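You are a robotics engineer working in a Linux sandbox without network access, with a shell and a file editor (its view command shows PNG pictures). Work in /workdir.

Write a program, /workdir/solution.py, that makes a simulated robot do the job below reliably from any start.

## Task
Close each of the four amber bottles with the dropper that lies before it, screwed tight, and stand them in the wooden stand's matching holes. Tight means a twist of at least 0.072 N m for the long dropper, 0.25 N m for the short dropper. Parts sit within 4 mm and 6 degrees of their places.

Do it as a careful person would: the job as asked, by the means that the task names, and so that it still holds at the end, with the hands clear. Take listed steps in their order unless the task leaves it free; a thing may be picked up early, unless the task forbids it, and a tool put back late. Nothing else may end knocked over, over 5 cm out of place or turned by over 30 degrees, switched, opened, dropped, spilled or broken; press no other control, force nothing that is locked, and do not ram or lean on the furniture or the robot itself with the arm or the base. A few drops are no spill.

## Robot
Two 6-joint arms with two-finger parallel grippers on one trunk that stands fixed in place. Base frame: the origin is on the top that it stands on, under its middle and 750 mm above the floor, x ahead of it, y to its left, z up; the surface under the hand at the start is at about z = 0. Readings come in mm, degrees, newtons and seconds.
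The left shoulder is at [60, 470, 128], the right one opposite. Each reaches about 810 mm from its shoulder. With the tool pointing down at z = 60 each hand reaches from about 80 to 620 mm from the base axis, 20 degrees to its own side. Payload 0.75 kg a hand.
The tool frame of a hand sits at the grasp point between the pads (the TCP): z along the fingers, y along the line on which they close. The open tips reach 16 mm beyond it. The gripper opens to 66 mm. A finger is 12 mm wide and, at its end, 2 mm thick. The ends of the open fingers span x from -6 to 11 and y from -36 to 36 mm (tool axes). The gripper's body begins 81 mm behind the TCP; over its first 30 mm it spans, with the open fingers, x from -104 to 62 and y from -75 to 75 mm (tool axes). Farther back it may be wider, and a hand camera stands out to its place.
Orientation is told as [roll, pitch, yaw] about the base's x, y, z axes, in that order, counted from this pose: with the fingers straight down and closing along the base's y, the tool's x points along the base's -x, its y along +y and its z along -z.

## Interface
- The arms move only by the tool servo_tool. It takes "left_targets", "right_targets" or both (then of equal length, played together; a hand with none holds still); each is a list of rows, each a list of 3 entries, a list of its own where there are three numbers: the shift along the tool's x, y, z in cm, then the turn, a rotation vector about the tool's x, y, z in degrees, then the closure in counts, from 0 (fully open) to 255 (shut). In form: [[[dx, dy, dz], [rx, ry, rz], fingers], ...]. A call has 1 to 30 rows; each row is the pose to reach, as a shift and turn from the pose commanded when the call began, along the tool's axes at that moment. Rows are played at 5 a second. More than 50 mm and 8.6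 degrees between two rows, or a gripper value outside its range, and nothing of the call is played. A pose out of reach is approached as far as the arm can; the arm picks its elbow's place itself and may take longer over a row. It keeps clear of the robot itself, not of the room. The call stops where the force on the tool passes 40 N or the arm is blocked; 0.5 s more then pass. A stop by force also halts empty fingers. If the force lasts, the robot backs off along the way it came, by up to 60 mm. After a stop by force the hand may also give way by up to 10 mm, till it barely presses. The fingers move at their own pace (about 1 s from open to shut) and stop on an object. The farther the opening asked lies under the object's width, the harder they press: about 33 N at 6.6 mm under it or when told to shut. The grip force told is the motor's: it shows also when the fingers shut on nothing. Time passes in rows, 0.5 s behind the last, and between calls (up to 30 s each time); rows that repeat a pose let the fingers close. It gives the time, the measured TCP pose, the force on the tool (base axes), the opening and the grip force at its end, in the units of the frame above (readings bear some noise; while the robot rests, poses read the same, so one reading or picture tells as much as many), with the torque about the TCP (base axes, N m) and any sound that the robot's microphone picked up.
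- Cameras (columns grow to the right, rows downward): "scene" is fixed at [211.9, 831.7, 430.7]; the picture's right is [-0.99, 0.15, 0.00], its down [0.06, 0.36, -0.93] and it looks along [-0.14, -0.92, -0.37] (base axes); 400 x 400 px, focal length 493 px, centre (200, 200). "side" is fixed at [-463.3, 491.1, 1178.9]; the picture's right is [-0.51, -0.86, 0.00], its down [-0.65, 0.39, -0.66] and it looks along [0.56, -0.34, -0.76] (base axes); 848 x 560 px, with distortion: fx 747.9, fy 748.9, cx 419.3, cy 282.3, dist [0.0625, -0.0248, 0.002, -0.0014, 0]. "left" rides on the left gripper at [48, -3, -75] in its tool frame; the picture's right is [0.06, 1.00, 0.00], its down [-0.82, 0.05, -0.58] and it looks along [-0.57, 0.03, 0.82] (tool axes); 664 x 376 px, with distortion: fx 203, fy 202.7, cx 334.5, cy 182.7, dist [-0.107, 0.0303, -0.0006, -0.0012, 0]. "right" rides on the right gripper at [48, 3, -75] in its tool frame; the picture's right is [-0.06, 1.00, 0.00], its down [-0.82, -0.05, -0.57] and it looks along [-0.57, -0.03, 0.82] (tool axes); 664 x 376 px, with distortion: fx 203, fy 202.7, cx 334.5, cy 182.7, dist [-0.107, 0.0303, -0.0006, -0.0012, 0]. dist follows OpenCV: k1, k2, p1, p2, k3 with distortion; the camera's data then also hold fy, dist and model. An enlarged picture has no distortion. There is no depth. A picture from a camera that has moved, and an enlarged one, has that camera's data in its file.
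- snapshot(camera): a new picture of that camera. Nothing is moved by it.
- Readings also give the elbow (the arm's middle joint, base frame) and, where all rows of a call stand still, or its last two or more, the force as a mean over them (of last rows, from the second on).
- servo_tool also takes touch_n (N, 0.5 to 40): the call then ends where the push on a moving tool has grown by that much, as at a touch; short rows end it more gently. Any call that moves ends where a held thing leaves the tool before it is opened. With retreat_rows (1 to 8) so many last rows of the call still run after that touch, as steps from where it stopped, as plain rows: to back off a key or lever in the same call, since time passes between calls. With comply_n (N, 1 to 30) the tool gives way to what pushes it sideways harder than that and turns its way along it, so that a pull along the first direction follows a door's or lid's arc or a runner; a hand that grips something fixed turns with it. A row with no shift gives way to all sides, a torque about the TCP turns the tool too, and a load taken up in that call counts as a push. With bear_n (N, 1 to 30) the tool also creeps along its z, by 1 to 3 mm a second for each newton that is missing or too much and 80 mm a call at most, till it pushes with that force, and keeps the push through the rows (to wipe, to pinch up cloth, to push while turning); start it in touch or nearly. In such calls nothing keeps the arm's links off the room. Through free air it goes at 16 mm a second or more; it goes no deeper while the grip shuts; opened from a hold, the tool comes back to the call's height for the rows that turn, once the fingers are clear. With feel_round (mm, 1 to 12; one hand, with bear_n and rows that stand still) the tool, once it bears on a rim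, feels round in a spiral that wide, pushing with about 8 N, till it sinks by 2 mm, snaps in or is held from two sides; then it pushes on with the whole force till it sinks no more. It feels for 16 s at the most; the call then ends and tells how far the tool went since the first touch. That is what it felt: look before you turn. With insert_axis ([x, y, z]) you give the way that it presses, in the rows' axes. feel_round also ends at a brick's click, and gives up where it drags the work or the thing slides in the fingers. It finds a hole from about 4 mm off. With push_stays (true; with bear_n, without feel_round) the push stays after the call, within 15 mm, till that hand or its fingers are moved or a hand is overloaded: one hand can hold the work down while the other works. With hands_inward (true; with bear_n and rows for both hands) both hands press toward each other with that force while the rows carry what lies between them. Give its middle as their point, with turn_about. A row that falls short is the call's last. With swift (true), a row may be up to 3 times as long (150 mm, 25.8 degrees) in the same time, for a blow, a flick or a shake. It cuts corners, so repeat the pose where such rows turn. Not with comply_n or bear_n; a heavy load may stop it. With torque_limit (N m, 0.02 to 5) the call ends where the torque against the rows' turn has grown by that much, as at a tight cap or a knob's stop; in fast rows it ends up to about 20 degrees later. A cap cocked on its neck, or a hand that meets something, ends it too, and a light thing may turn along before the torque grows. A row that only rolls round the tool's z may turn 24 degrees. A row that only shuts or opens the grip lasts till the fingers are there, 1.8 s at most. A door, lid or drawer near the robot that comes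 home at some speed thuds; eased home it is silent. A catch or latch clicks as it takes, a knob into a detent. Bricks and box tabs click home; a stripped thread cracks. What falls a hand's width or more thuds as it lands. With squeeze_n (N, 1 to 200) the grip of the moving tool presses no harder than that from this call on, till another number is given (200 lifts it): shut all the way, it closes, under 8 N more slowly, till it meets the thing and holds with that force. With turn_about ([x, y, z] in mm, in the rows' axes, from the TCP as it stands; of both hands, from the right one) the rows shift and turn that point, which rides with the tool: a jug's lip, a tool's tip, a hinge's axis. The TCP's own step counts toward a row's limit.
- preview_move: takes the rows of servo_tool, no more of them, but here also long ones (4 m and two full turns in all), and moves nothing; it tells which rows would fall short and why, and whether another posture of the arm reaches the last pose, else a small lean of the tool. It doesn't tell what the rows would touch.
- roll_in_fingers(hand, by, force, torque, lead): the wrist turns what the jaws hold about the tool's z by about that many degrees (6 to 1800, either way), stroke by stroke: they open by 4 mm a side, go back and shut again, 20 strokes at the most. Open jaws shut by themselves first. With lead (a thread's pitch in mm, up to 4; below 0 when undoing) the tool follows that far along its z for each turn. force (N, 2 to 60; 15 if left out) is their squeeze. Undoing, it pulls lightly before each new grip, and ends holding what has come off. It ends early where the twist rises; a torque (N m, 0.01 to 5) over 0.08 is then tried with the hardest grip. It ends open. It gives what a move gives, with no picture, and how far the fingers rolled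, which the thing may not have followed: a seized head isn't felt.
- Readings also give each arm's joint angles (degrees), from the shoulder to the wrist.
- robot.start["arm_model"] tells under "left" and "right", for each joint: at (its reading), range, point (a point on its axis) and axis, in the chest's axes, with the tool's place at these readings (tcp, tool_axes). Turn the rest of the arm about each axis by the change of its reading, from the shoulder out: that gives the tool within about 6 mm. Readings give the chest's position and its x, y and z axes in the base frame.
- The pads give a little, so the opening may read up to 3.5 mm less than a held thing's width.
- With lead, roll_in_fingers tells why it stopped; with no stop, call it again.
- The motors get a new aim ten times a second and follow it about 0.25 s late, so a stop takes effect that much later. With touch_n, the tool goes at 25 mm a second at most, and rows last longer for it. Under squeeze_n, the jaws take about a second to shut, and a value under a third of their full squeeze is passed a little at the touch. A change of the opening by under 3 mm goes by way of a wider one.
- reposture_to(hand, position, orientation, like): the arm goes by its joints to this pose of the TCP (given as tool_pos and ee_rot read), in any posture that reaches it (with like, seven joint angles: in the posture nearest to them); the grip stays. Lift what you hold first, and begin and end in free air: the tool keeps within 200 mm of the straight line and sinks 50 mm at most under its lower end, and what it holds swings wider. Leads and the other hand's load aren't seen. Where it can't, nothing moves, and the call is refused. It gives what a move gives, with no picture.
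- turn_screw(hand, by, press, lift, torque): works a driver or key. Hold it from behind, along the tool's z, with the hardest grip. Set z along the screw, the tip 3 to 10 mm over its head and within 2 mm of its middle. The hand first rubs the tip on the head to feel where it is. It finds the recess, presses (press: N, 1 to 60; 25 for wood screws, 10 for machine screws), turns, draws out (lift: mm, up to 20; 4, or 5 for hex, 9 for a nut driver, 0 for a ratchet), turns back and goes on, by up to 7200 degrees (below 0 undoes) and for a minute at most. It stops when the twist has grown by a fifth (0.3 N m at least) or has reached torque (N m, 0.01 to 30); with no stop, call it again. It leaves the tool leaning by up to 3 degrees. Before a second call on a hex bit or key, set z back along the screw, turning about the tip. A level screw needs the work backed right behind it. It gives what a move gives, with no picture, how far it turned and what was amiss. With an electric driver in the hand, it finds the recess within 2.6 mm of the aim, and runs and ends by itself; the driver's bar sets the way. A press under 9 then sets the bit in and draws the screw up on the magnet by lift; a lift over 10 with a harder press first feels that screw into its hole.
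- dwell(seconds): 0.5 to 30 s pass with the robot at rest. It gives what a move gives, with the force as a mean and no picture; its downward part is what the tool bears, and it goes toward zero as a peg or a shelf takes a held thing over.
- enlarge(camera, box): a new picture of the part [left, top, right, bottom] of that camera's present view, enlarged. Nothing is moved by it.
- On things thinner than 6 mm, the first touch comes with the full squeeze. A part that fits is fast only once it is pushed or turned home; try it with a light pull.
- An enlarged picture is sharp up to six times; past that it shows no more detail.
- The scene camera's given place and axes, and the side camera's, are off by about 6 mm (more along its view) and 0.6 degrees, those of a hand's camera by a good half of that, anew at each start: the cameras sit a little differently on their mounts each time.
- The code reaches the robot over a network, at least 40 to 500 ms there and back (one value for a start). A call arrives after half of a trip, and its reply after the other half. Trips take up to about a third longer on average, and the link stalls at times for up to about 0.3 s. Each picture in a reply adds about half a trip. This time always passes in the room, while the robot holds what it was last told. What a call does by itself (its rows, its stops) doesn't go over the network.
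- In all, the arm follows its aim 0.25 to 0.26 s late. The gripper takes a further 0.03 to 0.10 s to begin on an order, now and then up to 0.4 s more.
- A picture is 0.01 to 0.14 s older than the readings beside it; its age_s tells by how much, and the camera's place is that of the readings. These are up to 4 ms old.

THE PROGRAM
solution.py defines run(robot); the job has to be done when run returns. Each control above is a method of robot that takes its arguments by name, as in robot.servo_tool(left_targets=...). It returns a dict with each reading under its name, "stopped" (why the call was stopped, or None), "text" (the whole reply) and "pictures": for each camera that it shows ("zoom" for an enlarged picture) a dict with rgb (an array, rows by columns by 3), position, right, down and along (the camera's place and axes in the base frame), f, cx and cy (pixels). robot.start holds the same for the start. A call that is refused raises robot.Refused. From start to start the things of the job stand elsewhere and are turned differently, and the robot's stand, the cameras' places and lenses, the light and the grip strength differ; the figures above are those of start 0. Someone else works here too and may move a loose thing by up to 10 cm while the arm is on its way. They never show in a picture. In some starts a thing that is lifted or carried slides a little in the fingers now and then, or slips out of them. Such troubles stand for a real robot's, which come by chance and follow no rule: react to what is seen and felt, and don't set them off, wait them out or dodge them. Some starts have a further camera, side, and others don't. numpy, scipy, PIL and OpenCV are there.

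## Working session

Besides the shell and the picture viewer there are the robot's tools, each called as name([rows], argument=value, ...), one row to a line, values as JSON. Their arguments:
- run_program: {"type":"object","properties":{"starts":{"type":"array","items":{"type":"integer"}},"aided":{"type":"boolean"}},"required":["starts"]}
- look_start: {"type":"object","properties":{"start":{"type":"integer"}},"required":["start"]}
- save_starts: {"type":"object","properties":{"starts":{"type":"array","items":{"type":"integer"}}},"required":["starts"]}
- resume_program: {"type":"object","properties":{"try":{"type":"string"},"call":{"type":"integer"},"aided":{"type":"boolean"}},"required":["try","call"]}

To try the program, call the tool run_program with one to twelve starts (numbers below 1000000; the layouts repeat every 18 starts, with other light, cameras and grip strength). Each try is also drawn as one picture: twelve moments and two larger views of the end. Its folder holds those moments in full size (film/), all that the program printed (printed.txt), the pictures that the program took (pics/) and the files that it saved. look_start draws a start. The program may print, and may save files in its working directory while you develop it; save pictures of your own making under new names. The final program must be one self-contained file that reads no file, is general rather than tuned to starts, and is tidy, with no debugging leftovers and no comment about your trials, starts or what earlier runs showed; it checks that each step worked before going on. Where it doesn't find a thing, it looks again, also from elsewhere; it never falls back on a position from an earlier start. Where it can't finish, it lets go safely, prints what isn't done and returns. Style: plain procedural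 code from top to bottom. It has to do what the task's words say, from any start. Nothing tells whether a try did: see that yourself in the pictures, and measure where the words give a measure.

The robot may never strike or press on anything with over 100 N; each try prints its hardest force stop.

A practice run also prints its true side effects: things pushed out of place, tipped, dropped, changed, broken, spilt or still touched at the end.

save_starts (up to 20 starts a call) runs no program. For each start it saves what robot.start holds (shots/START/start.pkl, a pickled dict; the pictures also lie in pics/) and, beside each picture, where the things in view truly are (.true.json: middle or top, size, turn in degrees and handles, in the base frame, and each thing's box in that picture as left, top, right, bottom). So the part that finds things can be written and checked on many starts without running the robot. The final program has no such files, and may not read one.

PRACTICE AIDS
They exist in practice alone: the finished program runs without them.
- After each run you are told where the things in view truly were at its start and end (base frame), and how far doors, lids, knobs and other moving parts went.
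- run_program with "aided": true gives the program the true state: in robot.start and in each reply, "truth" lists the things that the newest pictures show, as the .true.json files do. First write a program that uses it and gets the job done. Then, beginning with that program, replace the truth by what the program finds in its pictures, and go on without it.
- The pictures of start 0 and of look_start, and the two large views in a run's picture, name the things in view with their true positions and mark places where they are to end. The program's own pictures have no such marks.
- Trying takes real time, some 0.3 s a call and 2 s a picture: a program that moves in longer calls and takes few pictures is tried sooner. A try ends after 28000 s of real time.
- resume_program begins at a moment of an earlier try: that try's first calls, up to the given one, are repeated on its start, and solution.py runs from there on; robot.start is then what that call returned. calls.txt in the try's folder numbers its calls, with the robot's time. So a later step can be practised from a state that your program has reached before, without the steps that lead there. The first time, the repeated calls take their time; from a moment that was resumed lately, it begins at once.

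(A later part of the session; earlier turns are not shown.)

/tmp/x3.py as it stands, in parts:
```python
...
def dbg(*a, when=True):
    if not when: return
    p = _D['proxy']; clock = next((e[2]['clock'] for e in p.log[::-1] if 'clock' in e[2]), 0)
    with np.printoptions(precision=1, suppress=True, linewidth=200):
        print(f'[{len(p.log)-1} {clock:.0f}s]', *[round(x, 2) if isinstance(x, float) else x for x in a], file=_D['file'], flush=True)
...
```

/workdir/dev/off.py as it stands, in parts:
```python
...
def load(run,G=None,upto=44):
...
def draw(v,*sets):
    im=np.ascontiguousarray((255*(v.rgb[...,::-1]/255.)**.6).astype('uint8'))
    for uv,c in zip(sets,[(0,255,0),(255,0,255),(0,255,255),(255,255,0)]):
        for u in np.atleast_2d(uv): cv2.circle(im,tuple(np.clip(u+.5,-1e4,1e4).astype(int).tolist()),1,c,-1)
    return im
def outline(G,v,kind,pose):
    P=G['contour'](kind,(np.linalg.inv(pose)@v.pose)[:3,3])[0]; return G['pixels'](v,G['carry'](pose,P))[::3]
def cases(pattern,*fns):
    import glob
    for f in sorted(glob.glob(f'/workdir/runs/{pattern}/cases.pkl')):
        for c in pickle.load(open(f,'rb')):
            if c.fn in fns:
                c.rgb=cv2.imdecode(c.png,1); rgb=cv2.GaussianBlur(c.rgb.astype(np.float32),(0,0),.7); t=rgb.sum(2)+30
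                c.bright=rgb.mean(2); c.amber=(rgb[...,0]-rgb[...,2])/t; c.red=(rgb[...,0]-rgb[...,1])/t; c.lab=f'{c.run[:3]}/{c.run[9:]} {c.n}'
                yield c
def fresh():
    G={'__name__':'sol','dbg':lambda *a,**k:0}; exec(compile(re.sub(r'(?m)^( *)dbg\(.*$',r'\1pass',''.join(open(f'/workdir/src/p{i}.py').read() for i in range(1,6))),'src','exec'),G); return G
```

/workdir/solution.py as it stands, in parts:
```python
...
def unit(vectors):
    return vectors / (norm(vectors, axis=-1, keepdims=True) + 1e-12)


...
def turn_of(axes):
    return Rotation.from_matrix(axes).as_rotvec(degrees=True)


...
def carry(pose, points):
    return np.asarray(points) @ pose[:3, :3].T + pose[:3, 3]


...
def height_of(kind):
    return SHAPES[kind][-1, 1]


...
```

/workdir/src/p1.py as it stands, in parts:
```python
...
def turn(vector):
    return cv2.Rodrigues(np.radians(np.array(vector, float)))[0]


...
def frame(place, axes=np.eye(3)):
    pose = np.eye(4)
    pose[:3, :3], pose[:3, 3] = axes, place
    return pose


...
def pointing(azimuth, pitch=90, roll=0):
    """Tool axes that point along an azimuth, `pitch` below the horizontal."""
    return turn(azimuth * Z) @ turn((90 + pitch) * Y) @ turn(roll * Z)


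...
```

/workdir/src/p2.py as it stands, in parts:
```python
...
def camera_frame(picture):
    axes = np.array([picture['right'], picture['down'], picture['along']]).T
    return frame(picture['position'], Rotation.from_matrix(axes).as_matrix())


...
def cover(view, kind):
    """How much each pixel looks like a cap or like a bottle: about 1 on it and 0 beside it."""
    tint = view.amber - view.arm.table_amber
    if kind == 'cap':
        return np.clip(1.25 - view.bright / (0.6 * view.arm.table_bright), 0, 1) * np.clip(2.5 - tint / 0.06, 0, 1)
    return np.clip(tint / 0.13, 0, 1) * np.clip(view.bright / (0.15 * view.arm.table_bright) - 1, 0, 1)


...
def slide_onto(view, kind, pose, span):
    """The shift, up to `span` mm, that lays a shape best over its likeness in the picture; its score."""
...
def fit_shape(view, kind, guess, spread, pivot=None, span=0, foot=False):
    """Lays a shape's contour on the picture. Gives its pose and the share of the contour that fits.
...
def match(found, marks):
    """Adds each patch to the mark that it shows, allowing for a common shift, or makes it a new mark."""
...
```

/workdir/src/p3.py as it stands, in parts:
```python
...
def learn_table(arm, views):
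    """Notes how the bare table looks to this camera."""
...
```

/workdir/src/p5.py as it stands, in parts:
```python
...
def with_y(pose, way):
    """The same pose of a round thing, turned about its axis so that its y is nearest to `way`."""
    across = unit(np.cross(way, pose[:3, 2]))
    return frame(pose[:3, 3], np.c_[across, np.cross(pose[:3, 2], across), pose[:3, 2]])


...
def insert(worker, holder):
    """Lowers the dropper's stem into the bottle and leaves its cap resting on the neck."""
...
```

View /workdir/pics/m2.png

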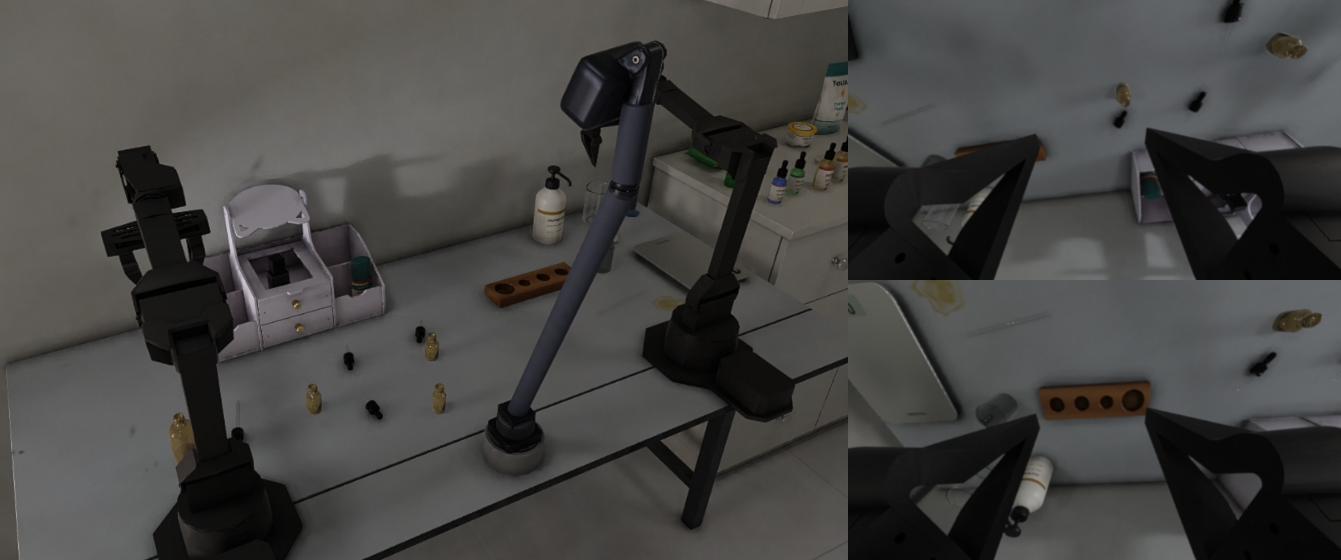

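```bash
cd /workdir && cat dev/grab.py | head -40; cat > dev/f303.py <<'EOF'
import sys,glob,json,cv2,numpy as np
sys.path.insert(0,'/workdir/dev'); import off
from types import SimpleNamespace as NS
G=off.fresh(); globals().update({k:v for k,v in G.items() if k!='__name__'})
run='020_start303'; F=sorted(glob.glob(f'/workdir/runs/{run}/pics/*_zoom.png'))
def view(i,arm):
    j=json.load(open(F[i][:-3]+'json')); raw=cv2.imread(F[i])[...,::-1]
    rgb=cv2.GaussianBlur(raw.astype(np.float32),(0,0),.7); t=rgb.sum(2)+30
    return NS(arm=arm,pose=camera_frame(j),f=j['f'],centre=np.array([j['cx'],j['cy']])-.5,bright=rgb.mean(2),amber=(rgb[...,0]-rgb[...,2])/t,red=(rgb[...,0]-rgb[...,1])/t,rgb=raw)
L,R=NS(name='left'),NS(name='right')
learn_table(L,[view(i,L) for i in (0,1,2,4,5,6,8,10)]); learn_table(R,[view(i,R) for i in (11,12,13,15,16,17,19,21)])
if __name__=='__main__':
    print(L,R)
    T=[]
    for i in (85,87,89,91,95,97,99,101,103,105,109,115,117,121,123):
        v=view(i,L); guess=with_y(frame([250,50,200-56.5]),pointing(-20,0,180)[:,1])
        sh=slide_onto(v,'squat',guess,25)[0]; guess=frame(sh)@guess
        pose,share=fit_shape(v,'squat',guess,[.05,5,5,.02,.02],span=12)
        im=off.draw(v,off.outline(G,v,'squat',guess),off.outline(G,v,'squat',pose))
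        cv=cv2.cvtColor((cover(v,'squat')*255).astype('uint8'),cv2.COLOR_GRAY2BGR)
        t=np.hstack([im[130:,200:470],cv[130:,200:470]]); cv2.putText(t,f'{i} {share:.2f}',(3,14),0,.5,(0,255,255)); T.append(t)
        print(i,share,pose[:3,3])
    cv2.imwrite('/workdir/pics/m1.png',np.vstack([np.hstack(T[i:i+3]) for i in range(0,15,3)]))
EOF
python3 dev/f303.py
```

```text
# grab.py RUN SOL : replays RUN with dev/SOL and stores every fit's inputs in runs/RUN/cases.pkl
import sys,io,pickle,numpy as np,copy,contextlib
from types import SimpleNamespace as S
run=sys.argv[1]; G={'__name__':'sol'}; exec(compile(open('/workdir/dev/'+sys.argv[2]).read(),'s','exec'),G)
log=pickle.load(open(f'/workdir/runs/{run}/log.pkl','rb'))
G['_D']['proxy']=p=G['_Proxy'](None,log,len(log)-1); G['_D']['file']=io.StringIO(); W=G['world']; C=[]
def keep(view,fn,**k):
    a=view.arm; o=G['other'](a)
    arm=lambda a:S(name=a.name,table_bright=a.table_bright,table_amber=a.table_amber,table_red=a.table_red,tool=G['tool'](a),held=G['held'](a) if a.load else None,kind=a.load.kind if a.load else None,width=a.width)
    C.append(S(run=run,n=view.n,fn=fn,png=log[view.n][2]['pictures']['zoom']['rgb'],pose=view.pose,f=view.f,centre=view.centre,arm=arm(a),mate=arm(o),truth=G['truth'](''),**k))
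f0,s0=G['fit_shape'],G['fit_stand']
def f(view,kind,guess,spread,pivot=None,span=0,**k):
    r=f0(view,kind,guess,spread,pivot,span,**k); keep(view,sys._getframe(1).f_code.co_name,kind=kind,guess=guess,got=r,first=sys._getframe(1).f_locals.get('first')); return r
def s(view,guess):
    r=s0(view,guess); keep(view,'stand',guess=guess,got=r,hole=sys._getframe(1).f_locals.get('hole')); return r
G['fit_shape'],G['fit_stand']=f,s
try:
    with contextlib.redirect_stdout(io.StringIO()): G['_run0'](p)
except SystemExit as e: print(e)
pickle.dump(C,open(f'/workdir/runs/{run}/cases.pkl','wb')); print(run,len(C))
namespace(name='left', table_bright=np.float32(84.97879), table_amber=np.float32(0.006391192), table_red=np.float32(0.0022735363)) namespace(name='right', table_bright=np.float32(94.29389), table_amber=np.float32(-0.016710384), table_red=np.float32(-0.009388499))
85 0.32934131736526945 [246.5  33.3 136.2]
87 0.31952662721893493 [245.6  34.2 138.4]
89 0.3508771929824561 [245.2  35.  139.9]
91 0.30177514792899407 [246.1  34.9 138.2]
95 0.3668639053254438 [245.   34.8 139. ]
97 0.3391812865497076 [245.2  35.1 138.6]
99 0.2781065088757396 [240.   37.2 148.5]
101 0.2781065088757396 [240.   37.4 147.3]
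103 0.2754491017964072 [240.7  37.2 146.1]
105 0.31213872832369943 [243.   35.7 137.3]
109 0.3684210526315789 [243.5  32.9 134.9]
115 0.3532934131736527 [247.4  41.  139.5]
117 0.3254437869822485 [244.5  41.5 143.5]
121 0.5748502994011976 [243.4  32.6 144.7]
123 0.4093567251461988 [239.3  33.3 148.6]
```

View /workdir/pics/m1.png

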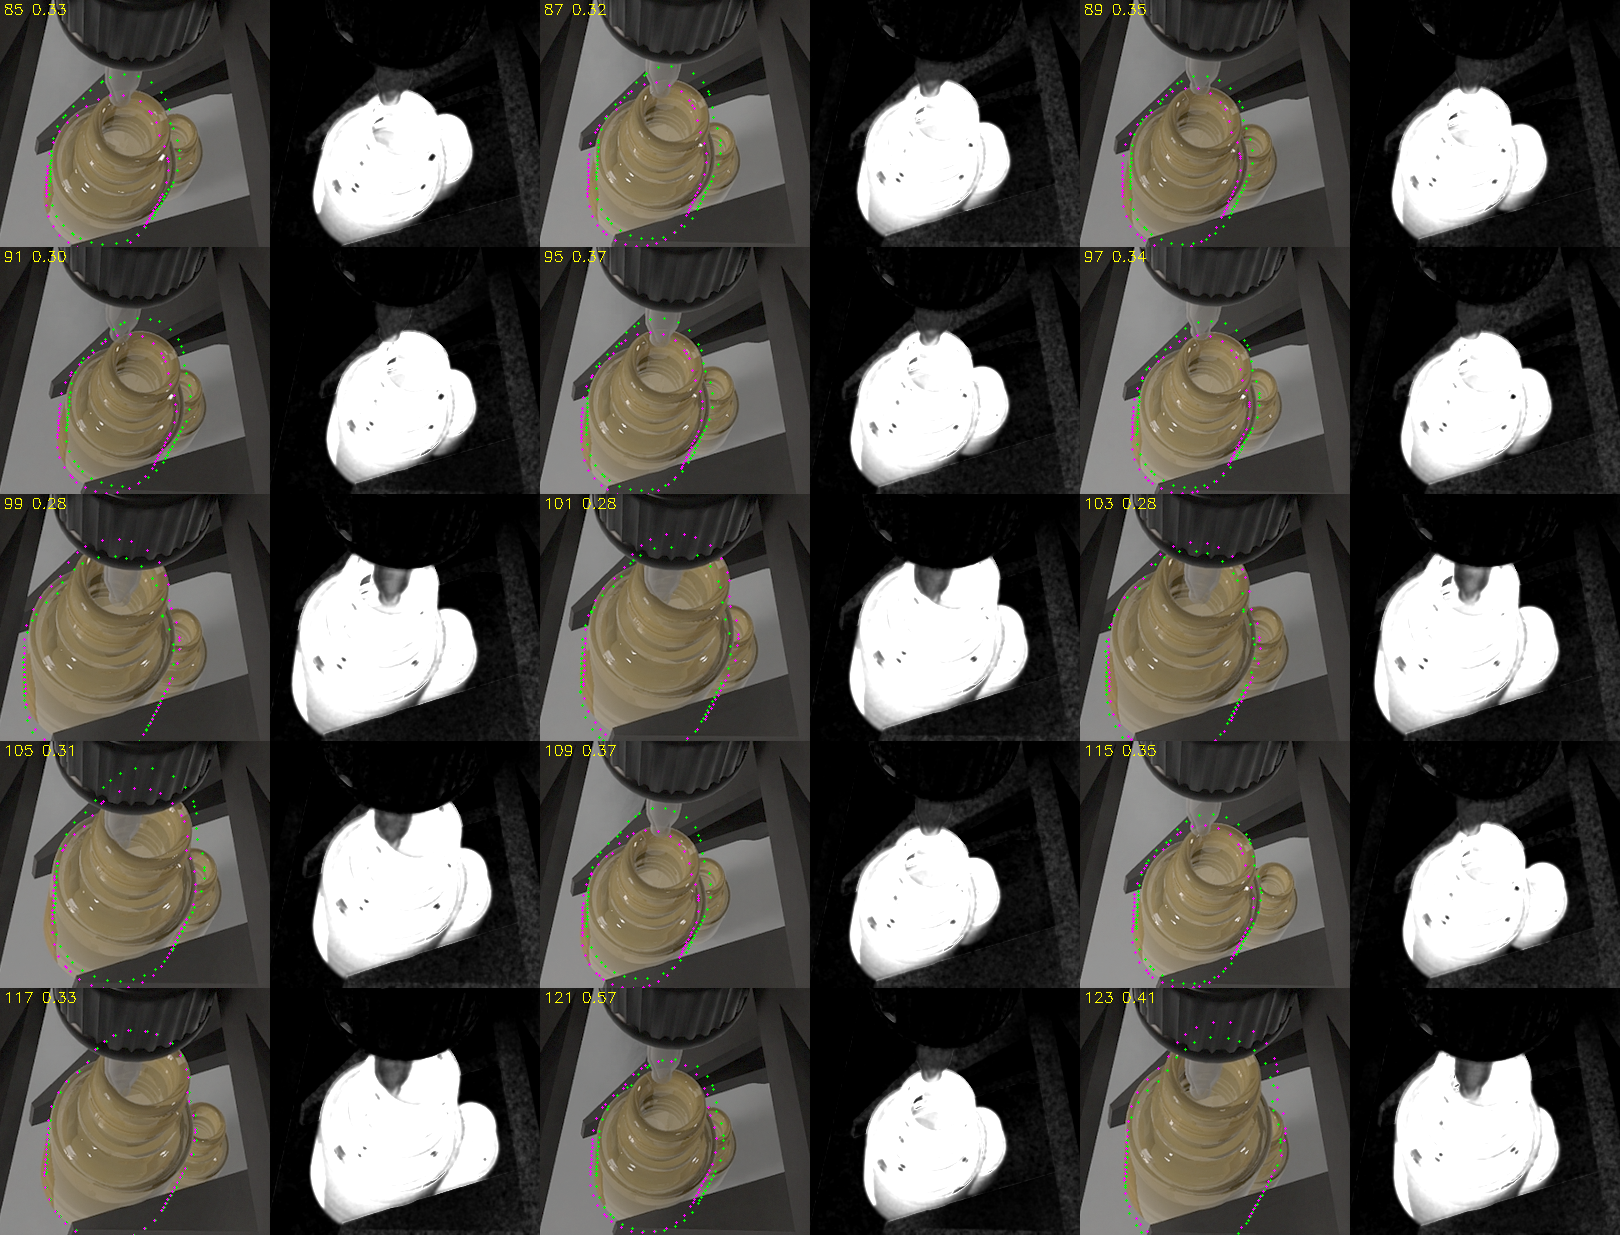

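```bash
cd /workdir && cat > dev/f303b.py <<'EOF'
from f303 import *
T=[]
for i in (85,87,89,91,95,97,99,101,103,105,109,115,117,121,123):
    v=view(i,L); base=with_y(frame([250,50,200-56.5]),np.array([1.,0,0]))
    sh=slide_onto(v,'squat',base,25)[0]; base=frame(sh)@base; fits=[]
    for a in range(-16,17,4):
        guess=base@frame(28*Z,turn(a*Y))@frame(-28*Z)
        fits.append(fit_shape(v,'squat',guess,[.05,5,5,.02,3],span=12))
    pose,share=max(fits,key=lambda f:f[1])
    im=off.draw(v,off.outline(G,v,'squat',pose))
    t=np.ascontiguousarray(im[100:,180:480]); cv2.putText(t,f'{i} {share:.2f}',(3,14),0,.5,(0,255,255)); T.append(t)
    print(i,round(share,2),pose[:3,3],np.degrees(pose[:2,2]),[round(f[1],2) for f in fits])
cv2.imwrite('/workdir/pics/m1.png',np.vstack([np.hstack(T[i:i+5]) for i in range(0,15,5)]))
for i in (79,80,82,84,92,106,112,114,118,120,122):
    v=view(i,R); print(i,v.pose[:3,3],v.pose[:3,2]*100)
EOF
cd dev && python3 f303b.py
```

```text
85 0.51 [246.1  34.9 140.8] [-0.  -3.5] [np.float64(0.23), np.float64(0.14), np.float64(0.49), np.float64(0.51), np.float64(0.51), np.float64(0.51), np.float64(0.5), np.float64(0.29), np.float64(0.31)]
87 0.53 [247.2  34.4 136.1] [-0.  -4.5] [np.float64(0.15), np.float64(0.13), np.float64(0.17), np.float64(0.51), np.float64(0.53), np.float64(0.51), np.float64(0.5), np.float64(0.24), np.float64(0.2)]
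89 0.59 [248.3  34.5 132.2] [-0.  -4.6] [np.float64(0.13), np.float64(0.16), np.float64(0.19), np.float64(0.59), np.float64(0.56), np.float64(0.54), np.float64(0.53), np.float64(0.22), np.float64(0.28)]
91 0.52 [247.3  35.6 137.3] [-0.  -4.6] [np.float64(0.2), np.float64(0.28), np.float64(0.38), np.float64(0.52), np.float64(0.52), np.float64(0.5), np.float64(0.51), np.float64(0.26), np.float64(0.28)]
95 0.56 [245.8  35.7 139.1] [-0.  -4.1] [np.float64(0.16), np.float64(0.12), np.float64(0.27), np.float64(0.55), np.float64(0.56), np.float64(0.55), np.float64(0.54), np.float64(0.19), np.float64(0.21)]
97 0.54 [245.9  35.9 138.9] [-0.  -4.1] [np.float64(0.09), np.float64(0.12), np.float64(0.33), np.float64(0.53), np.float64(0.54), np.float64(0.53), np.float64(0.51), np.float64(0.37), np.float64(0.34)]
99 0.5 [242.9  38.5 147.1] [-0.  -4.1] [np.float64(0.2), np.float64(0.3), np.float64(0.3), np.float64(0.31), np.float64(0.38), np.float64(0.49), np.float64(0.5), np.float64(0.49), np.float64(0.31)]
101 0.5 [242.9  38.5 144.5] [-0.  -3.9] [np.float64(0.24), np.float64(0.26), np.float64(0.29), np.float64(0.42), np.float64(0.41), np.float64(0.49), np.float64(0.5), np.float64(0.3), np.float64(0.34)]
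103 0.5 [242.9  39.2 146.6] [-0.  -4.1] [np.float64(0.14), np.float64(0.3), np.float64(0.23), np.float64(0.47), np.float64(0.49), np.float64(0.49), np.float64(0.5), np.float64(0.31), np.float64(0.26)]
105 0.53 [244.5  37.9 137.2] [-0.  -4.3] [np.float64(0.17), np.float64(0.25), np.float64(0.21), np.float64(0.53), np.float64(0.52), np.float64(0.53), np.float64(0.53), np.float64(0.37), np.float64(0.25)]
109 0.57 [244.1  33.6 134.8] [-0.  -3.6] [np.float64(0.19), np.float64(0.26), np.float64(0.36), np.float64(0.55), np.float64(0.57), np.float64(0.55), np.float64(0.39), np.float64(0.26), np.float64(0.25)]
115 0.54 [249.2  41.  136.1] [-0. -4.] [np.float64(0.18), np.float64(0.13), np.float64(0.54), np.float64(0.5), np.float64(0.48), np.float64(0.47), np.float64(0.49), np.float64(0.3), np.float64(0.28)]
117 0.51 [245.5  43.7 145.3] [-0.  -3.8] [np.float64(0.27), np.float64(0.27), np.float64(0.41), np.float64(0.42), np.float64(0.5), np.float64(0.51), np.float64(0.51), np.float64(0.29), np.float64(0.25)]
121 0.63 [244.7  32.1 140.7] [-0.  -0.6] [np.float64(0.31), np.float64(0.39), np.float64(0.51), np.float64(0.63), np.float64(0.6), np.float64(0.6), np.float64(0.27), np.float64(0.22), np.float64(0.25)]
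123 0.51 [242.9  33.4 143.2] [-0.  -0.6] [np.float64(0.38), np.float64(0.34), np.float64(0.35), np.float64(0.35), np.float64(0.34), np.float64(0.51), np.float64(0.41), np.float64(0.47), np.float64(0.2)]
79 [260.3 -97.4 104.7] [-7.1 81.8 57.1]
80 [258.  -56.6 112.3] [-6.  81.  58.4]
82 [ 257.5 -384.9  172.2] [-5.9 81.7 57.4]
84 [258.4 -21.6 101.2] [-6.5 76.1 64.5]
92 [ 256.2 -386.6  172.4] [-6.2 80.7 58.8]
106 [ 259.4 -386.7  174.4] [-6.3 80.6 58.9]
112 [ 254.8 -386.8  169.3] [-6.6 80.1 59.5]
114 [261.2 -15.1 100.2] [-6.2 76.3 64.3]
118 [ 256.  -389.2  173.4] [-6.  80.1 59.5]
120 [258.1 -23.8  98.5] [-6.1 76.5 64.2]
122 [258.3 -23.6  98.6] [-6.2 76.4 64.2]
```

View /workdir/pics/m1.png

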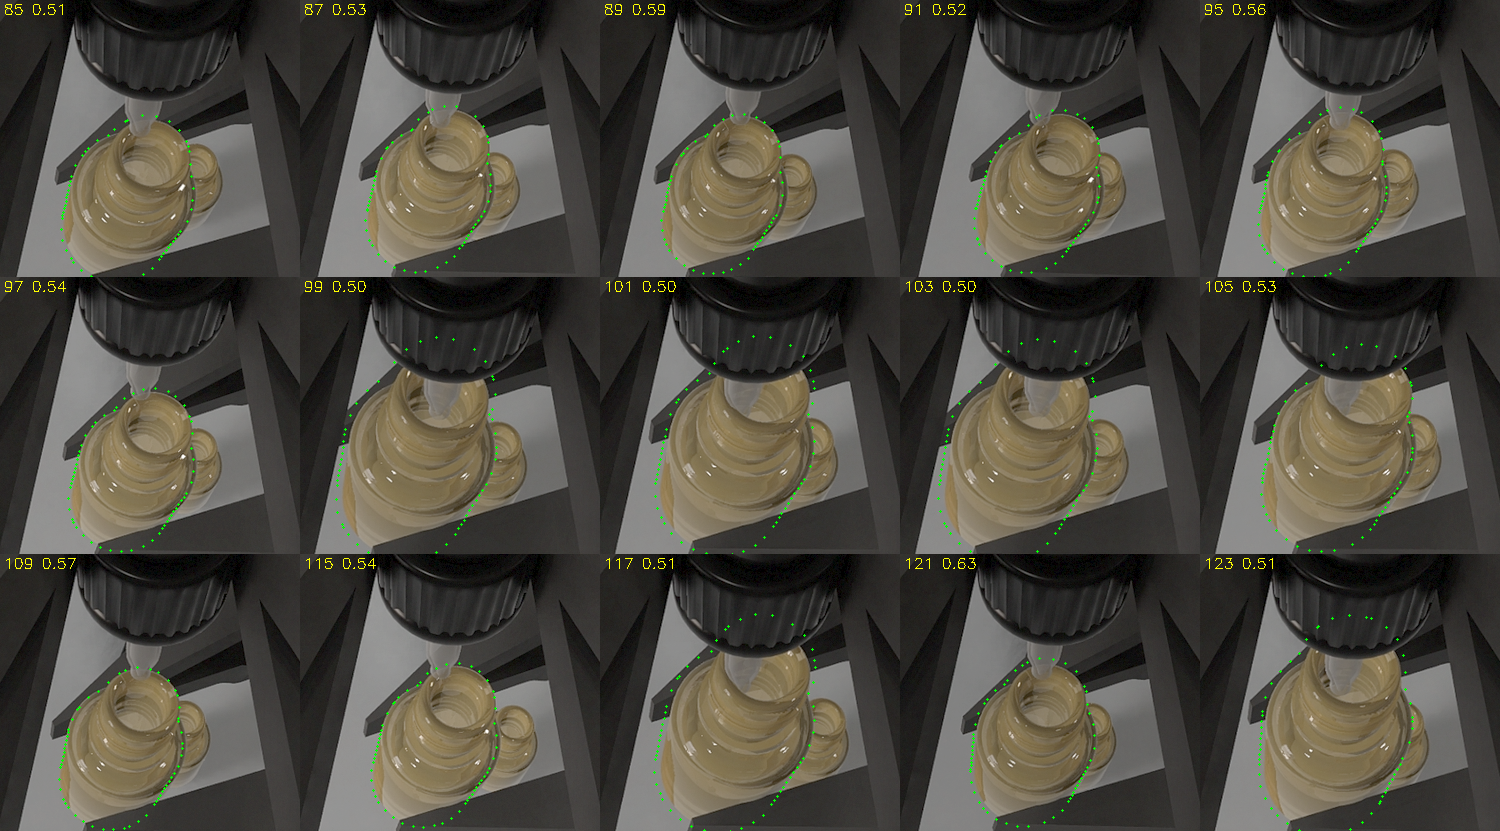

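```bash
cd /workdir && cat > dev/f303c.py <<'EOF'
from f303 import *
for i in (37,38,40,42,44,58,59,61,63,65,79,80,82,84,92,94,106,108,112,114,118,120):
    v=view(i,R); print(i,v.pose[:3,3],np.degrees(np.arcsin(v.pose[2,2])).round(1))
T=[]
for i in (61,63,82,84,92,94,112,114,118,120):
    v=view(i,R); t=off.draw(v)[:,170:500]; t=np.ascontiguousarray(t); cv2.putText(t,f'{i}',(3,14),0,.5,(0,255,255)); T.append(t)
cv2.imwrite('/workdir/pics/m1.png',np.vstack([np.hstack(T[0::2]),np.hstack(T[1::2])]))
EOF
cd dev && python3 f303c.py; cd ..; grep -n dbg src/p4.py; ls runs/*/cases.pkl | tr '\n' ' '; grep -h -E ' held' runs/01[79]_*/dbg.txt | head -20
```

```text
37 [256.9 -90.9  91.9] 35.9
38 [252.6 -54.2  97.5] 36.9
40 [ 258.7 -384.7  169.6] 35.1
42 [259.4 -25.6 108. ] 34.1
44 [259.6 -25.2 108.2] 34.1
58 [260.8 -94.7 112.8] 34.1
59 [255.7 -56.1 115. ] 34.7
61 [ 258.5 -384.4  170.4] 35.0
63 [260.  -18.2 102.3] 40.3
65 [260.3 -17.7 102.5] 40.4
79 [260.3 -97.4 104.7] 34.8
80 [258.  -56.6 112.3] 35.7
82 [ 257.5 -384.9  172.2] 35.0
84 [258.4 -21.6 101.2] 40.2
92 [ 256.2 -386.6  172.4] 36.0
94 [258.5 -20.8 100.4] 40.3
106 [ 259.4 -386.7  174.4] 36.1
108 [255.7 -22.1 100.6] 40.0
112 [ 254.8 -386.8  169.3] 36.5
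114 [261.2 -15.1 100.2] 40.0
118 [ 256.  -389.2  173.4] 36.5
120 [258.1 -23.8  98.5] 39.9
74:    dbg('travel', arm.name, np.array(gaps), start, end, when=gaps[0] < 15)
144:    dbg('sight', thing.kind, share, pose[:3, 3] - thing.pose[:3, 3], check(thing, pose))
161:    dbg('gripped', arm.name, arm.width)
190:    dbg('slide', arm.name, thing.kind, float(slide), arm.width, check(thing, held(arm)))
196:        dbg('held', arm.name, share, (inv(guess) @ pose)[:3, 3], turn_of((inv(guess) @ pose)[:3, :3]), check(arm.load, guess), check(arm.load, pose))
212:    dbg('pick', arm.name, thing.kind, plan.swerve, plan.lean, plan.merit)
233:    dbg('at grasp', (inv(grasp) @ tool(arm))[:3, 3], check(thing))
266:    dbg('set down', held(arm)[:3, 3] - spot, check(thing, held(arm)))
runs/011_start1/cases.pkl runs/011_start13/cases.pkl runs/011_start15/cases.pkl runs/011_start2/cases.pkl runs/011_start5/cases.pkl runs/011_start8/cases.pkl runs/012_start21/cases.pkl runs/012_start24/cases.pkl runs/012_start27/cases.pkl runs/012_start29/cases.pkl runs/012_start30/cases.pkl runs/012_start32/cases.pkl runs/012_start35/cases.pkl runs/012_start36/cases.pkl runs/012_start37/cases.pkl runs/012_start40/cases.pkl runs/012_start43/cases.pkl runs/012_start49/cases.pkl runs/014_start101/cases.pkl runs/014_start30/cases.pkl runs/014_start36/cases.pkl runs/014_start56/cases.pkl runs/014_start59/cases.pkl runs/014_start62/cases.pkl runs/014_start64/cases.pkl runs/014_start69/cases.pkl runs/014_start70/cases.pkl runs/014_start72/cases.pkl runs/014_start84/cases.pkl runs/014_start91/cases.pkl [109 190s] held right 0.73 [-3.6 -0.   1.8] [-0.3  3.  -0. ] <large err [-4.7  1.5  2.9] tilt 0.6/0> <large err [-4.9  0.8  4.6] tilt 2.6/0>
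[271 452s] held right 0.86 [-0.5  0.3  0.3] [0.  1.5 0. ] <slim  err [-4.4  1.6  4.9] tilt 0.3/1> <slim  err [-4.7  1.8  5.2] tilt 1.4/1>
[477 770s] held right 0.89 [-1.   0.2 -0.1] [ 0.3  2.9 -0. ] <squat err [-4.5  1.3  5.3] tilt 0.5/1> <squat err [-4.6  1.7  5.1] tilt 2.7/1>
[676 1095s] held right 0.93 [-0.8  0.3  0.9] [0.2 2.4 0. ] <squat err [-3.8  1.9  4. ] tilt 0.7/1> <squat err [-4.   2.3  4.9] tilt 2.6/1>
[113 199s] held right 0.72 [-1.2  0.1  0.1] [-0.1  1.2 -0. ] <large err [-2.1  3.3  2.2] tilt 0.4/0> <large err [-2.3  3.2  2.2] tilt 1.0/0>
[277 470s] held right 0.86 [-0.6  0.2 -1.2] [ 0.   2.5 -0. ] <slim  err [-2.9  2.1  3.3] tilt 0.5/0> <slim  err [-3.1  2.7  2.1] tilt 2.1/0>
[447 749s] held right 0.93 [-0.3  0.1  0.7] [ 0.   1.2 -0. ] <squat err [-2.   2.9  1.7] tilt 1.7/0> <squat err [-2.1  3.1  2.4] tilt 2.8/0>
[460 766s] held right 0.9 [-0.4  0.   0.8] [0.  1.6 0. ] <squat err [-3.1  3.   2. ] tilt 2.0/1> <squat err [-3.1  3.4  2.7] tilt 3.6/1>
[659 1075s] held left 0.94 [-1.   0.2  3.1] [-0.2  2.9 -0. ] <squat err [-0.9  2.4  0.1] tilt 0.7/1> <squat err [-0.7  2.   3.2] tilt 3.0/1>
[136 236s] held right 0.67 [-3.1 -0.4  3. ] [-0.   2.3  0. ] <large err [10.3  4.2  2.9] tilt 0.5/0> <large err [10.7  3.4  5.9] tilt 2.0/0>
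[296 497s] held right 0.79 [ 0.1 -0.1  1.7] [ 0.2 -1.  -0. ] <slim  err [10.1  4.3  2.6] tilt 0.9/1> <slim  err [10.3  3.8  4.3] tilt 1.8/1>
[426 718s] held left 0.59 [-4.6  0.   1. ] [-0.2 14.4  0. ] <slim  err [2.2 4.5 2.1] tilt 0.5/1> <slim  err [2.3 1.8 2.2] tilt 14.9/1>
[500 840s] held right 0.9 [-0.6 -0.1  1.2] [0.1 1.1 0. ] <squat err [10.5  2.3  2.7] tilt 0.2/0> <squat err [10.6  2.2  3.9] tilt 1.1/0>
[667 1108s] held left 0.96 [-0.7  0.1 -0.6] [0.  1.1 0. ] <squat err [3.1 0.4 4.1] tilt 0.6/1> <squat err [3.2 0.6 3.4] tilt 0.6/1>
[110 213s] held right 0.67 [-3.3  0.6  0.8] [0.2 2.8 0. ] <large err [-4.7  0.1  5.4] tilt 0.8/1> <large err [-5.1 -0.5  6.2] tilt 3.1/1>
[310 573s] held right 0.93 [-0.5  0.  -0.8] [-0.3  1.5  0. ] <slim  err [-4.1 -2.1  4.9] tilt 1.1/1> <slim  err [-4.3 -1.8  4.1] tilt 2.6/1>
[323 591s] held right 0.92 [-0.6  0.1 -0.6] [-0.3  2.1  0. ] <slim  err [-4.3 -2.2  5.1] tilt 1.1/1> <slim  err [-4.5 -1.8  4.5] tilt 3.3/1>
[483 866s] held right 0.85 [-1.   0.1 -0.5] [0.1 2.5 0. ] <squat err [-5.   0.5  6.5] tilt 0.4/1> <squat err [-5.1  0.8  6. ] tilt 2.7/1>
[667 1190s] held left 0.98 [-0.8 -0.1  2. ] [-0.   2.6  0. ] <squat err [-3.  -1.8  1.1] tilt 0.2/0> <squat err [-3.1 -2.3  3. ] tilt 2.6/0>
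[109 210s] held right 0.68 [-2.   0.   2.2] [ 0.   1.5 -0. ] <large err [-3.3  2.9  1.2] tilt 0.8/1> <large err [-3.3  2.4  3.4] tilt 2.2/1>
```

View /workdir/pics/m1.png

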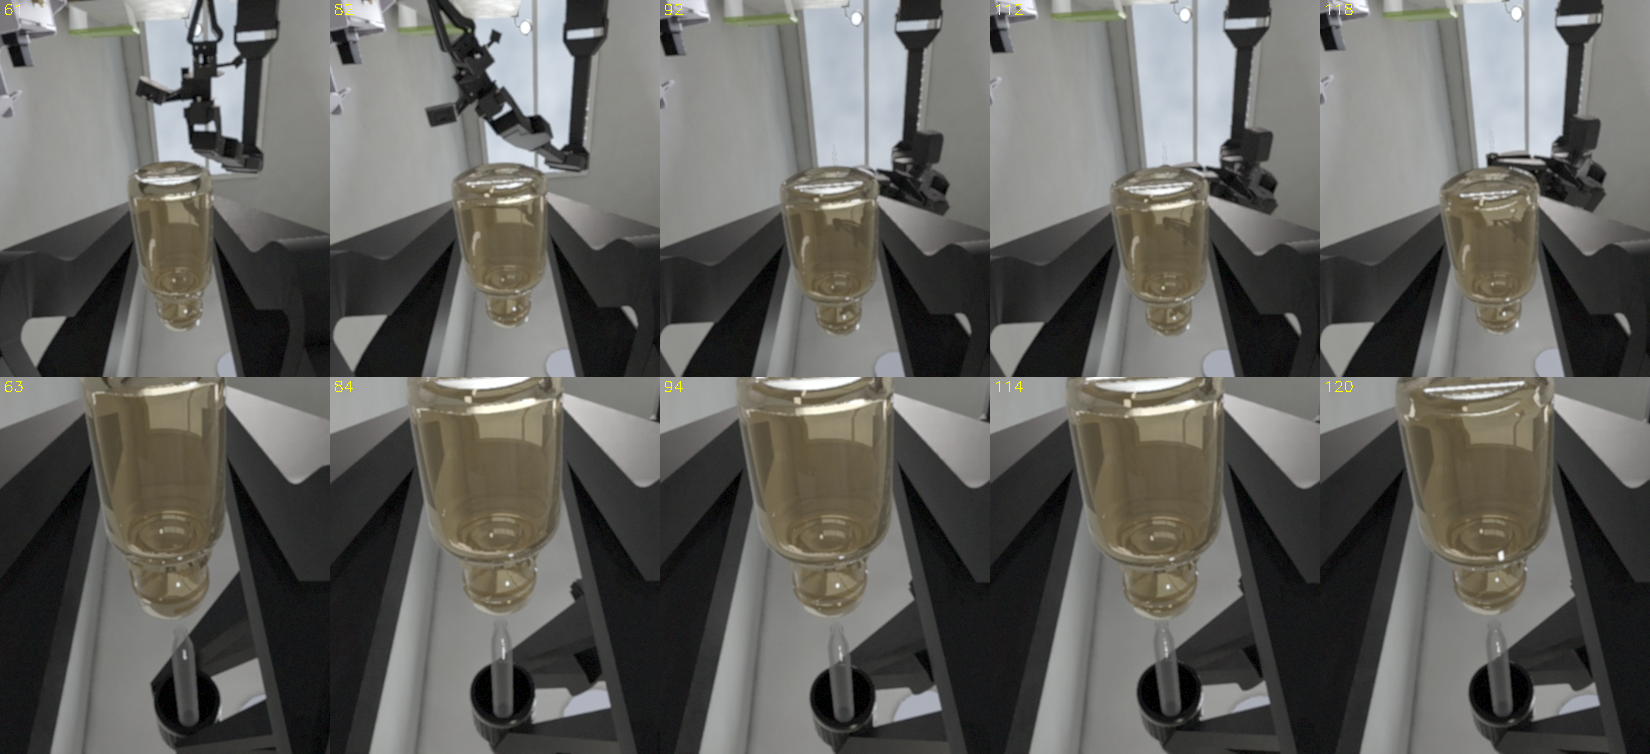

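```bash
cd /workdir && cat > dev/heldstats.py <<'EOF'
import re,glob,numpy as np
np.set_printoptions(precision=1,suppress=True,linewidth=200)
R=[]
for f in sorted(glob.glob('runs/01[4-9]_*/dbg.txt')+glob.glob('runs/02*/dbg.txt')):
    for l in open(f):
        m=re.match(r'\[(\d+) \S+ held (\w+) (\S+) \[(.*?)\] \[(.*?)\] <(\w+) +err .*? tilt (\S+)/(\d+)> <.*? tilt (\S+)/',l)
        if m: R.append((f[5:-8],int(m[1]),m[2],m[6],float(m[3]),float(m[5].split()[1]),float(m[7]),int(m[8]),float(m[9])))
a=np.array([r[5] for r in R]); print(len(R),np.percentile(a,[0,2,10,50,90,98,100]))
for r in R:
    if abs(r[5])>4 or r[7]>2: print(r)
import collections
D=collections.defaultdict(list)
for r in R: D[r[0],r[2]].append(r[5])
print(np.sort([np.median(v) for v in D.values()]))
EOF
python3 dev/heldstats.py
```

```text
202 [-3.2 -1.9 -0.3  1.9  3.8  5.  14.4]
('014_start101', 268, 'right', 'slim', 0.85, -1.4, 0.7, 3, 2.1)
('014_start101', 432, 'right', 'squat', 0.89, 0.2, 0.3, 3, 0.4)
('014_start30', 628, 'left', 'squat', 0.96, 0.5, 0.9, 3, 1.1)
('014_start56', 484, 'right', 'squat', 0.86, -0.8, 0.6, 4, 1.3)
('014_start59', 267, 'right', 'slim', 0.87, -1.5, 0.1, 3, 1.5)
('014_start62', 288, 'right', 'slim', 0.83, -1.8, 0.6, 3, 2.2)
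('014_start64', 484, 'right', 'squat', 0.58, 2.3, 0.5, 3, 2.5)
('014_start69', 295, 'right', 'slim', 0.8, -1.9, 0.0, 3, 1.9)
('014_start69', 488, 'right', 'squat', 0.63, -0.3, 0.1, 3, 1.2)
('014_start69', 503, 'right', 'squat', 0.61, -2.0, 1.4, 4, 3.4)
('014_start69', 514, 'right', 'squat', 0.62, -1.9, 1.0, 4, 2.8)
('014_start69', 525, 'right', 'squat', 0.29, -3.2, 0.9, 5, 4.1)
('014_start69', 538, 'right', 'squat', 0.25, -0.2, 0.9, 4, 2.3)
('014_start69', 620, 'left', 'squat', 0.92, -0.1, 0.5, 3, 0.2)
('014_start70', 415, 'left', 'squat', 0.99, -0.6, 0.9, 3, 1.1)
('014_start70', 574, 'left', 'squat', 0.98, -0.3, 1.2, 3, 1.2)
('014_start72', 455, 'right', 'squat', 0.56, 2.5, 1.2, 3, 1.4)
('015_start109', 440, 'right', 'squat', 0.85, 4.3, 0.8, 1, 3.8)
('015_start111', 257, 'right', 'slim', 0.89, 5.0, 1.1, 2, 5.0)
('015_start111', 439, 'right', 'squat', 0.86, 4.7, 0.2, 1, 4.8)
('015_start111', 612, 'left', 'squat', 0.97, 4.9, 0.6, 1, 4.6)
('015_start113', 299, 'right', 'slim', 0.86, 5.0, 0.3, 1, 5.2)
('015_start113', 462, 'right', 'squat', 0.9, 5.8, 0.3, 1, 6.1)
('015_start113', 630, 'left', 'squat', 0.93, 4.8, 0.1, 1, 4.7)
('015_start115', 676, 'left', 'squat', 0.97, 4.3, 0.7, 1, 3.9)
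('015_start117', 631, 'left', 'squat', 0.99, 4.1, 0.7, 1, 4.0)
('015_start72', 501, 'right', 'squat', 0.85, 5.2, 0.5, 1, 5.2)
('017_start130', 426, 'left', 'slim', 0.59, 14.4, 0.5, 1, 14.9)
('017_start135', 780, 'left', 'squat', 0.93, 4.2, 0.4, 1, 4.2)
('019_start213', 643, 'left', 'squat', 0.98, 4.2, 0.2, 1, 3.9)
('019_start231', 627, 'left', 'squat', 0.95, 4.4, 0.5, 1, 4.4)
('019_start235', 484, 'right', 'squat', 0.89, 4.2, 0.9, 1, 4.0)
('019_start237', 271, 'right', 'slim', 0.91, 5.2, 0.2, 1, 5.1)
('019_start237', 640, 'left', 'squat', 0.98, 4.6, 0.1, 1, 4.6)
[-1.9 -0.8 -0.7 -0.4 -0.2 -0.1 -0.1 -0.1 -0.1  0.3  0.4  0.4  0.5  0.5  0.6  0.6  0.7  0.7  0.7  0.8  0.8  0.9  0.9  1.   1.1  1.1  1.1  1.1  1.1  1.2  1.2  1.4  1.5  1.5  1.5  1.6  1.6  1.6  1.7
  1.7  1.8  1.8  1.9  1.9  2.   2.   2.   2.   2.   2.1  2.1  2.1  2.1  2.1  2.1  2.2  2.2  2.2  2.2  2.3  2.3  2.4  2.5  2.5  2.5  2.5  2.6  2.6  2.6  2.6  2.6  2.8  2.8  2.9  2.9  3.1  3.3  3.3
  3.3  3.6  3.7  3.8  4.   4.1  4.2  4.3  4.4  4.6  4.7  4.8  4.9  5.   7.8]
```

```bash
cd /workdir && nproc && for r in runs/017_* runs/019_*; do b=$(basename $r); echo $b sol_${b:0:3}.py; done | OMP_NUM_THREADS=1 timeout 570 xargs -P $(nproc) -L1 python3 -W ignore dev/grab.py 2>&1 | tail -50
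```

```text
2
replay mismatch at 216: servo_tool vs enlarge
017_start128 30
replay mismatch at 386: servo_tool vs enlarge
017_start126 61
replay mismatch at 398: servo_tool vs enlarge
017_start130 67
replay mismatch at 585: servo_tool vs enlarge
017_start132 104
017_start134 144
017_start135 156
017_start136 144
017_start137 142
017_start139 153
017_start140 146
017_start143 141
017_start161 150
019_start211 148
019_start212 158
019_start213 144
019_start214 148
019_start215 145
019_start216 143
019_start217 145
```

```bash
cd /workdir && cmp solution.py dev/sol_020.py && echo same && pgrep -fa grab.py; ls runs/*/cases.pkl | wc -l
cat > dev/lean.py <<'EOF'
import sys,pickle,numpy as np
sys.path.insert(0,'/workdir/dev'); import off
G=off.fresh(); globals().update({k:v for k,v in G.items() if k!='__name__'})
out=[]
for c in off.cases(sys.argv[1],'line_up'):
    if c.arm.kind!='cap': continue
    g=c.guess; lip=height_of(c.kind)*Z
    T=[t for t in c.truth if 'dropper bottle' in t['name'] and t['centre'][2]>100]
    p0,s0=fit_shape(c,c.kind,g,[.05,5,5,.02,.02],span=12)
    p1,s1=fit_shape(c,c.kind,g,[.05,5,5,3,.02],span=12)
    a=turn_of((inv(g)@p1)[:3,:3])[0]
    way=unit(np.cross(g[:3,2],carry(p0,lip)-c.pose[:3,3]))
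    out.append((c.lab,c.arm.name,c.kind,c.first,s0,s1,a,(carry(p1,lip)-carry(p0,lip))@way,T[0]['tilt'] if T else -1))
pickle.dump(out,open(f'/workdir/dev/lean_{sys.argv[2]}.pkl','wb')); print(len(out))
EOF
(OMP_NUM_THREADS=1 timeout 500 python3 -W ignore dev/lean.py '01[24]_*' a & OMP_NUM_THREADS=1 timeout 500 python3 -W ignore dev/lean.py '01[79]_*' b; wait)
```

```text
same
49
172
258
```

```bash
cd /workdir && python3 - <<'EOF'
import pickle,numpy as np
np.set_printoptions(precision=2,suppress=True,linewidth=200)
R=pickle.load(open('dev/lean_a.pkl','rb'))+pickle.load(open('dev/lean_b.pkl','rb'))
P=[0,2,10,50,90,98,100]
for w in('left','right'):
  for kind in('large','slim','squat'):
    for first in (True,False):
        S=[r for r in R if r[1]==w and r[2]==kind and bool(r[3])==first]
        if S:
            A=np.array([r[4:8] for r in S],float)
            print(w,kind,first,len(S),'share',np.median(A[:,:2],0),'lean',np.percentile(A[:,2],P),'lip shift',np.percentile(A[:,3],[2,10,50,90,98]))
print()
for r in R:
    if abs(r[6])>3 or r[5]<r[4]-.06: print(r[:4],np.array(r[4:],float))
EOF
```

```text
left large True 75 share [0.55 0.59] lean [-9.71 -8.06 -2.53 -0.98  0.36  1.42  3.94] lip shift [-5.98 -1.9  -0.73  0.28  0.97]
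left large False 43 share [0.42 0.48] lean [-8.08 -7.02 -2.1  -0.75  0.33  1.19  1.35] lip shift [-3.84 -1.41 -0.5   0.22  0.72]
left slim True 65 share [0.42 0.54] lean [-3.89 -3.65 -3.08 -1.64 -0.19  1.42  6.09] lip shift [-1.78 -1.31 -0.64 -0.06  0.55]
left slim False 41 share [0.41 0.52] lean [-3.81 -3.4  -2.47 -1.08  0.49  4.3   5.75] lip shift [-1.27 -1.01 -0.35  0.15  2.65]
left squat True 56 share [0.44 0.63] lean [-4.47 -4.3  -3.67 -2.4  -0.39  0.06  0.31] lip shift [-2.29 -1.83 -1.17 -0.16  0.02]
left squat False 33 share [0.39 0.6 ] lean [-4.41 -4.08 -3.32 -2.08 -0.45  0.06  0.1 ] lip shift [-1.9  -1.53 -0.91 -0.18  0.02]
right squat True 70 share [0.44 0.53] lean [-2.51 -2.27 -0.9   1.21  2.26  2.76  3.47] lip shift [-0.8  -0.35  0.45  0.83  1.06]
right squat False 47 share [0.41 0.52] lean [-2.57 -2.14 -0.84  1.07  2.49  2.67  2.78] lip shift [-0.78 -0.27  0.34  0.87  1.13]

('012/27 306', 'left', 'slim', True) [ 0.27  0.54 -3.89 -1.87  2.  ]
('012/27 309', 'left', 'slim', True) [ 0.34  0.54 -3.53 -1.06  2.  ]
('012/27 314', 'left', 'slim', False) [ 0.3   0.51 -3.81 -1.22  2.  ]
('012/27 471', 'left', 'squat', True) [ 0.32  0.57 -4.16 -2.19  2.  ]
('012/27 474', 'left', 'squat', True) [ 0.31  0.56 -3.68 -1.92  2.  ]
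('012/27 478', 'left', 'squat', False) [ 0.3   0.49 -3.9  -1.49  2.  ]
('012/32 425', 'left', 'squat', True) [ 0.35  0.7  -3.88 -1.64  2.  ]
('012/32 429', 'left', 'squat', True) [ 0.31  0.66 -3.51 -1.72  2.  ]
('012/32 434', 'left', 'squat', False) [ 0.28  0.63 -3.45 -1.64  2.  ]
('012/32 535', 'left', 'squat', True) [ 0.37  0.69 -3.21 -1.45  1.  ]
('012/32 539', 'left', 'squat', True) [ 0.3   0.65 -3.18 -1.47  1.  ]
('012/32 542', 'left', 'squat', False) [ 0.29  0.64 -3.01 -1.36  1.  ]
('012/37 474', 'left', 'squat', True) [ 0.35  0.63 -3.3  -1.83  1.  ]
('012/40 433', 'left', 'squat', True) [ 0.31  0.56 -4.47 -2.39  4.  ]
('012/40 437', 'left', 'squat', True) [ 0.34  0.58 -4.31 -2.3   4.  ]
('012/40 441', 'left', 'squat', False) [ 0.34  0.47 -4.41 -2.36  4.  ]
('012/43 257', 'left', 'slim', True) [ 0.29  0.54 -3.68 -1.8   2.  ]
('012/43 261', 'left', 'slim', True) [ 0.28  0.51 -3.55 -1.71  2.  ]
('012/43 265', 'left', 'slim', False) [ 0.35  0.47 -3.3  -1.01  2.  ]
('012/43 429', 'left', 'squat', True) [ 0.33  0.62 -3.02 -1.46  2.  ]
('014/101 441', 'left', 'squat', True) [ 0.37  0.62 -3.34 -1.7   2.  ]
('014/101 445', 'left', 'squat', True) [ 0.4   0.67 -3.18 -1.61  2.  ]
('014/101 449', 'left', 'squat', False) [ 0.36  0.6  -3.2  -1.55  2.  ]
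('014/56 493', 'left', 'squat', True) [ 0.34  0.6  -3.55 -1.82  2.  ]
('014/56 496', 'left', 'squat', True) [ 0.34  0.63 -3.81 -1.84  2.  ]
('014/56 502', 'left', 'squat', False) [ 0.42  0.6  -3.21 -1.62  2.  ]
('014/59 276', 'left', 'slim', True) [ 0.31  0.57 -3.11 -1.19  2.  ]
('014/59 280', 'left', 'slim', True) [ 0.31  0.6  -3.21 -1.31  2.  ]
('014/64 284', 'left', 'slim', True) [0.32 0.37 6.09 4.14 1.  ]
('014/64 287', 'left', 'slim', True) [ 0.41  0.44 -3.02 -1.31  1.  ]
('014/64 291', 'left', 'slim', False) [0.24 0.33 5.75 2.55 1.  ]
('014/64 492', 'left', 'squat', True) [ 0.34  0.62 -3.33 -1.23  2.  ]
('014/64 495', 'left', 'squat', True) [ 0.34  0.56 -3.66 -1.31  2.  ]
('014/64 498', 'left', 'squat', False) [ 0.28  0.57 -3.34 -1.37  2.  ]
('014/69 304', 'left', 'slim', True) [ 0.32  0.53 -3.17 -1.07  2.  ]
('014/69 630', 'right', 'squat', True) [0.45 0.72 3.47 1.94 2.  ]
('014/70 116', 'left', 'large', True) [ 0.27  0.38 -7.   -5.63  1.  ]
('014/70 120', 'left', 'large', True) [ 0.22  0.33 -5.39 -4.18  1.  ]
('014/70 124', 'left', 'large', False) [ 0.32  0.31 -6.81 -3.73  1.  ]
('014/91 438', 'left', 'squat', True) [ 0.43  0.68 -3.03 -1.47  1.  ]
('017/134 471', 'right', 'squat', False) [ 0.44  0.38 -0.34 -0.04  2.  ]
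('017/136 119', 'left', 'large', True) [0.47 0.4  3.94 2.11 1.  ]
('017/136 299', 'left', 'slim', False) [0.32 0.3  3.93 3.05 1.  ]
('019/214 118', 'left', 'large', True) [ 0.21  0.34 -9.04 -6.29  1.  ]
('019/214 122', 'left', 'large', True) [ 0.21  0.3  -9.71 -7.15  1.  ]
('019/214 126', 'left', 'large', False) [ 0.39  0.27 -8.08 -4.43  1.  ]
```

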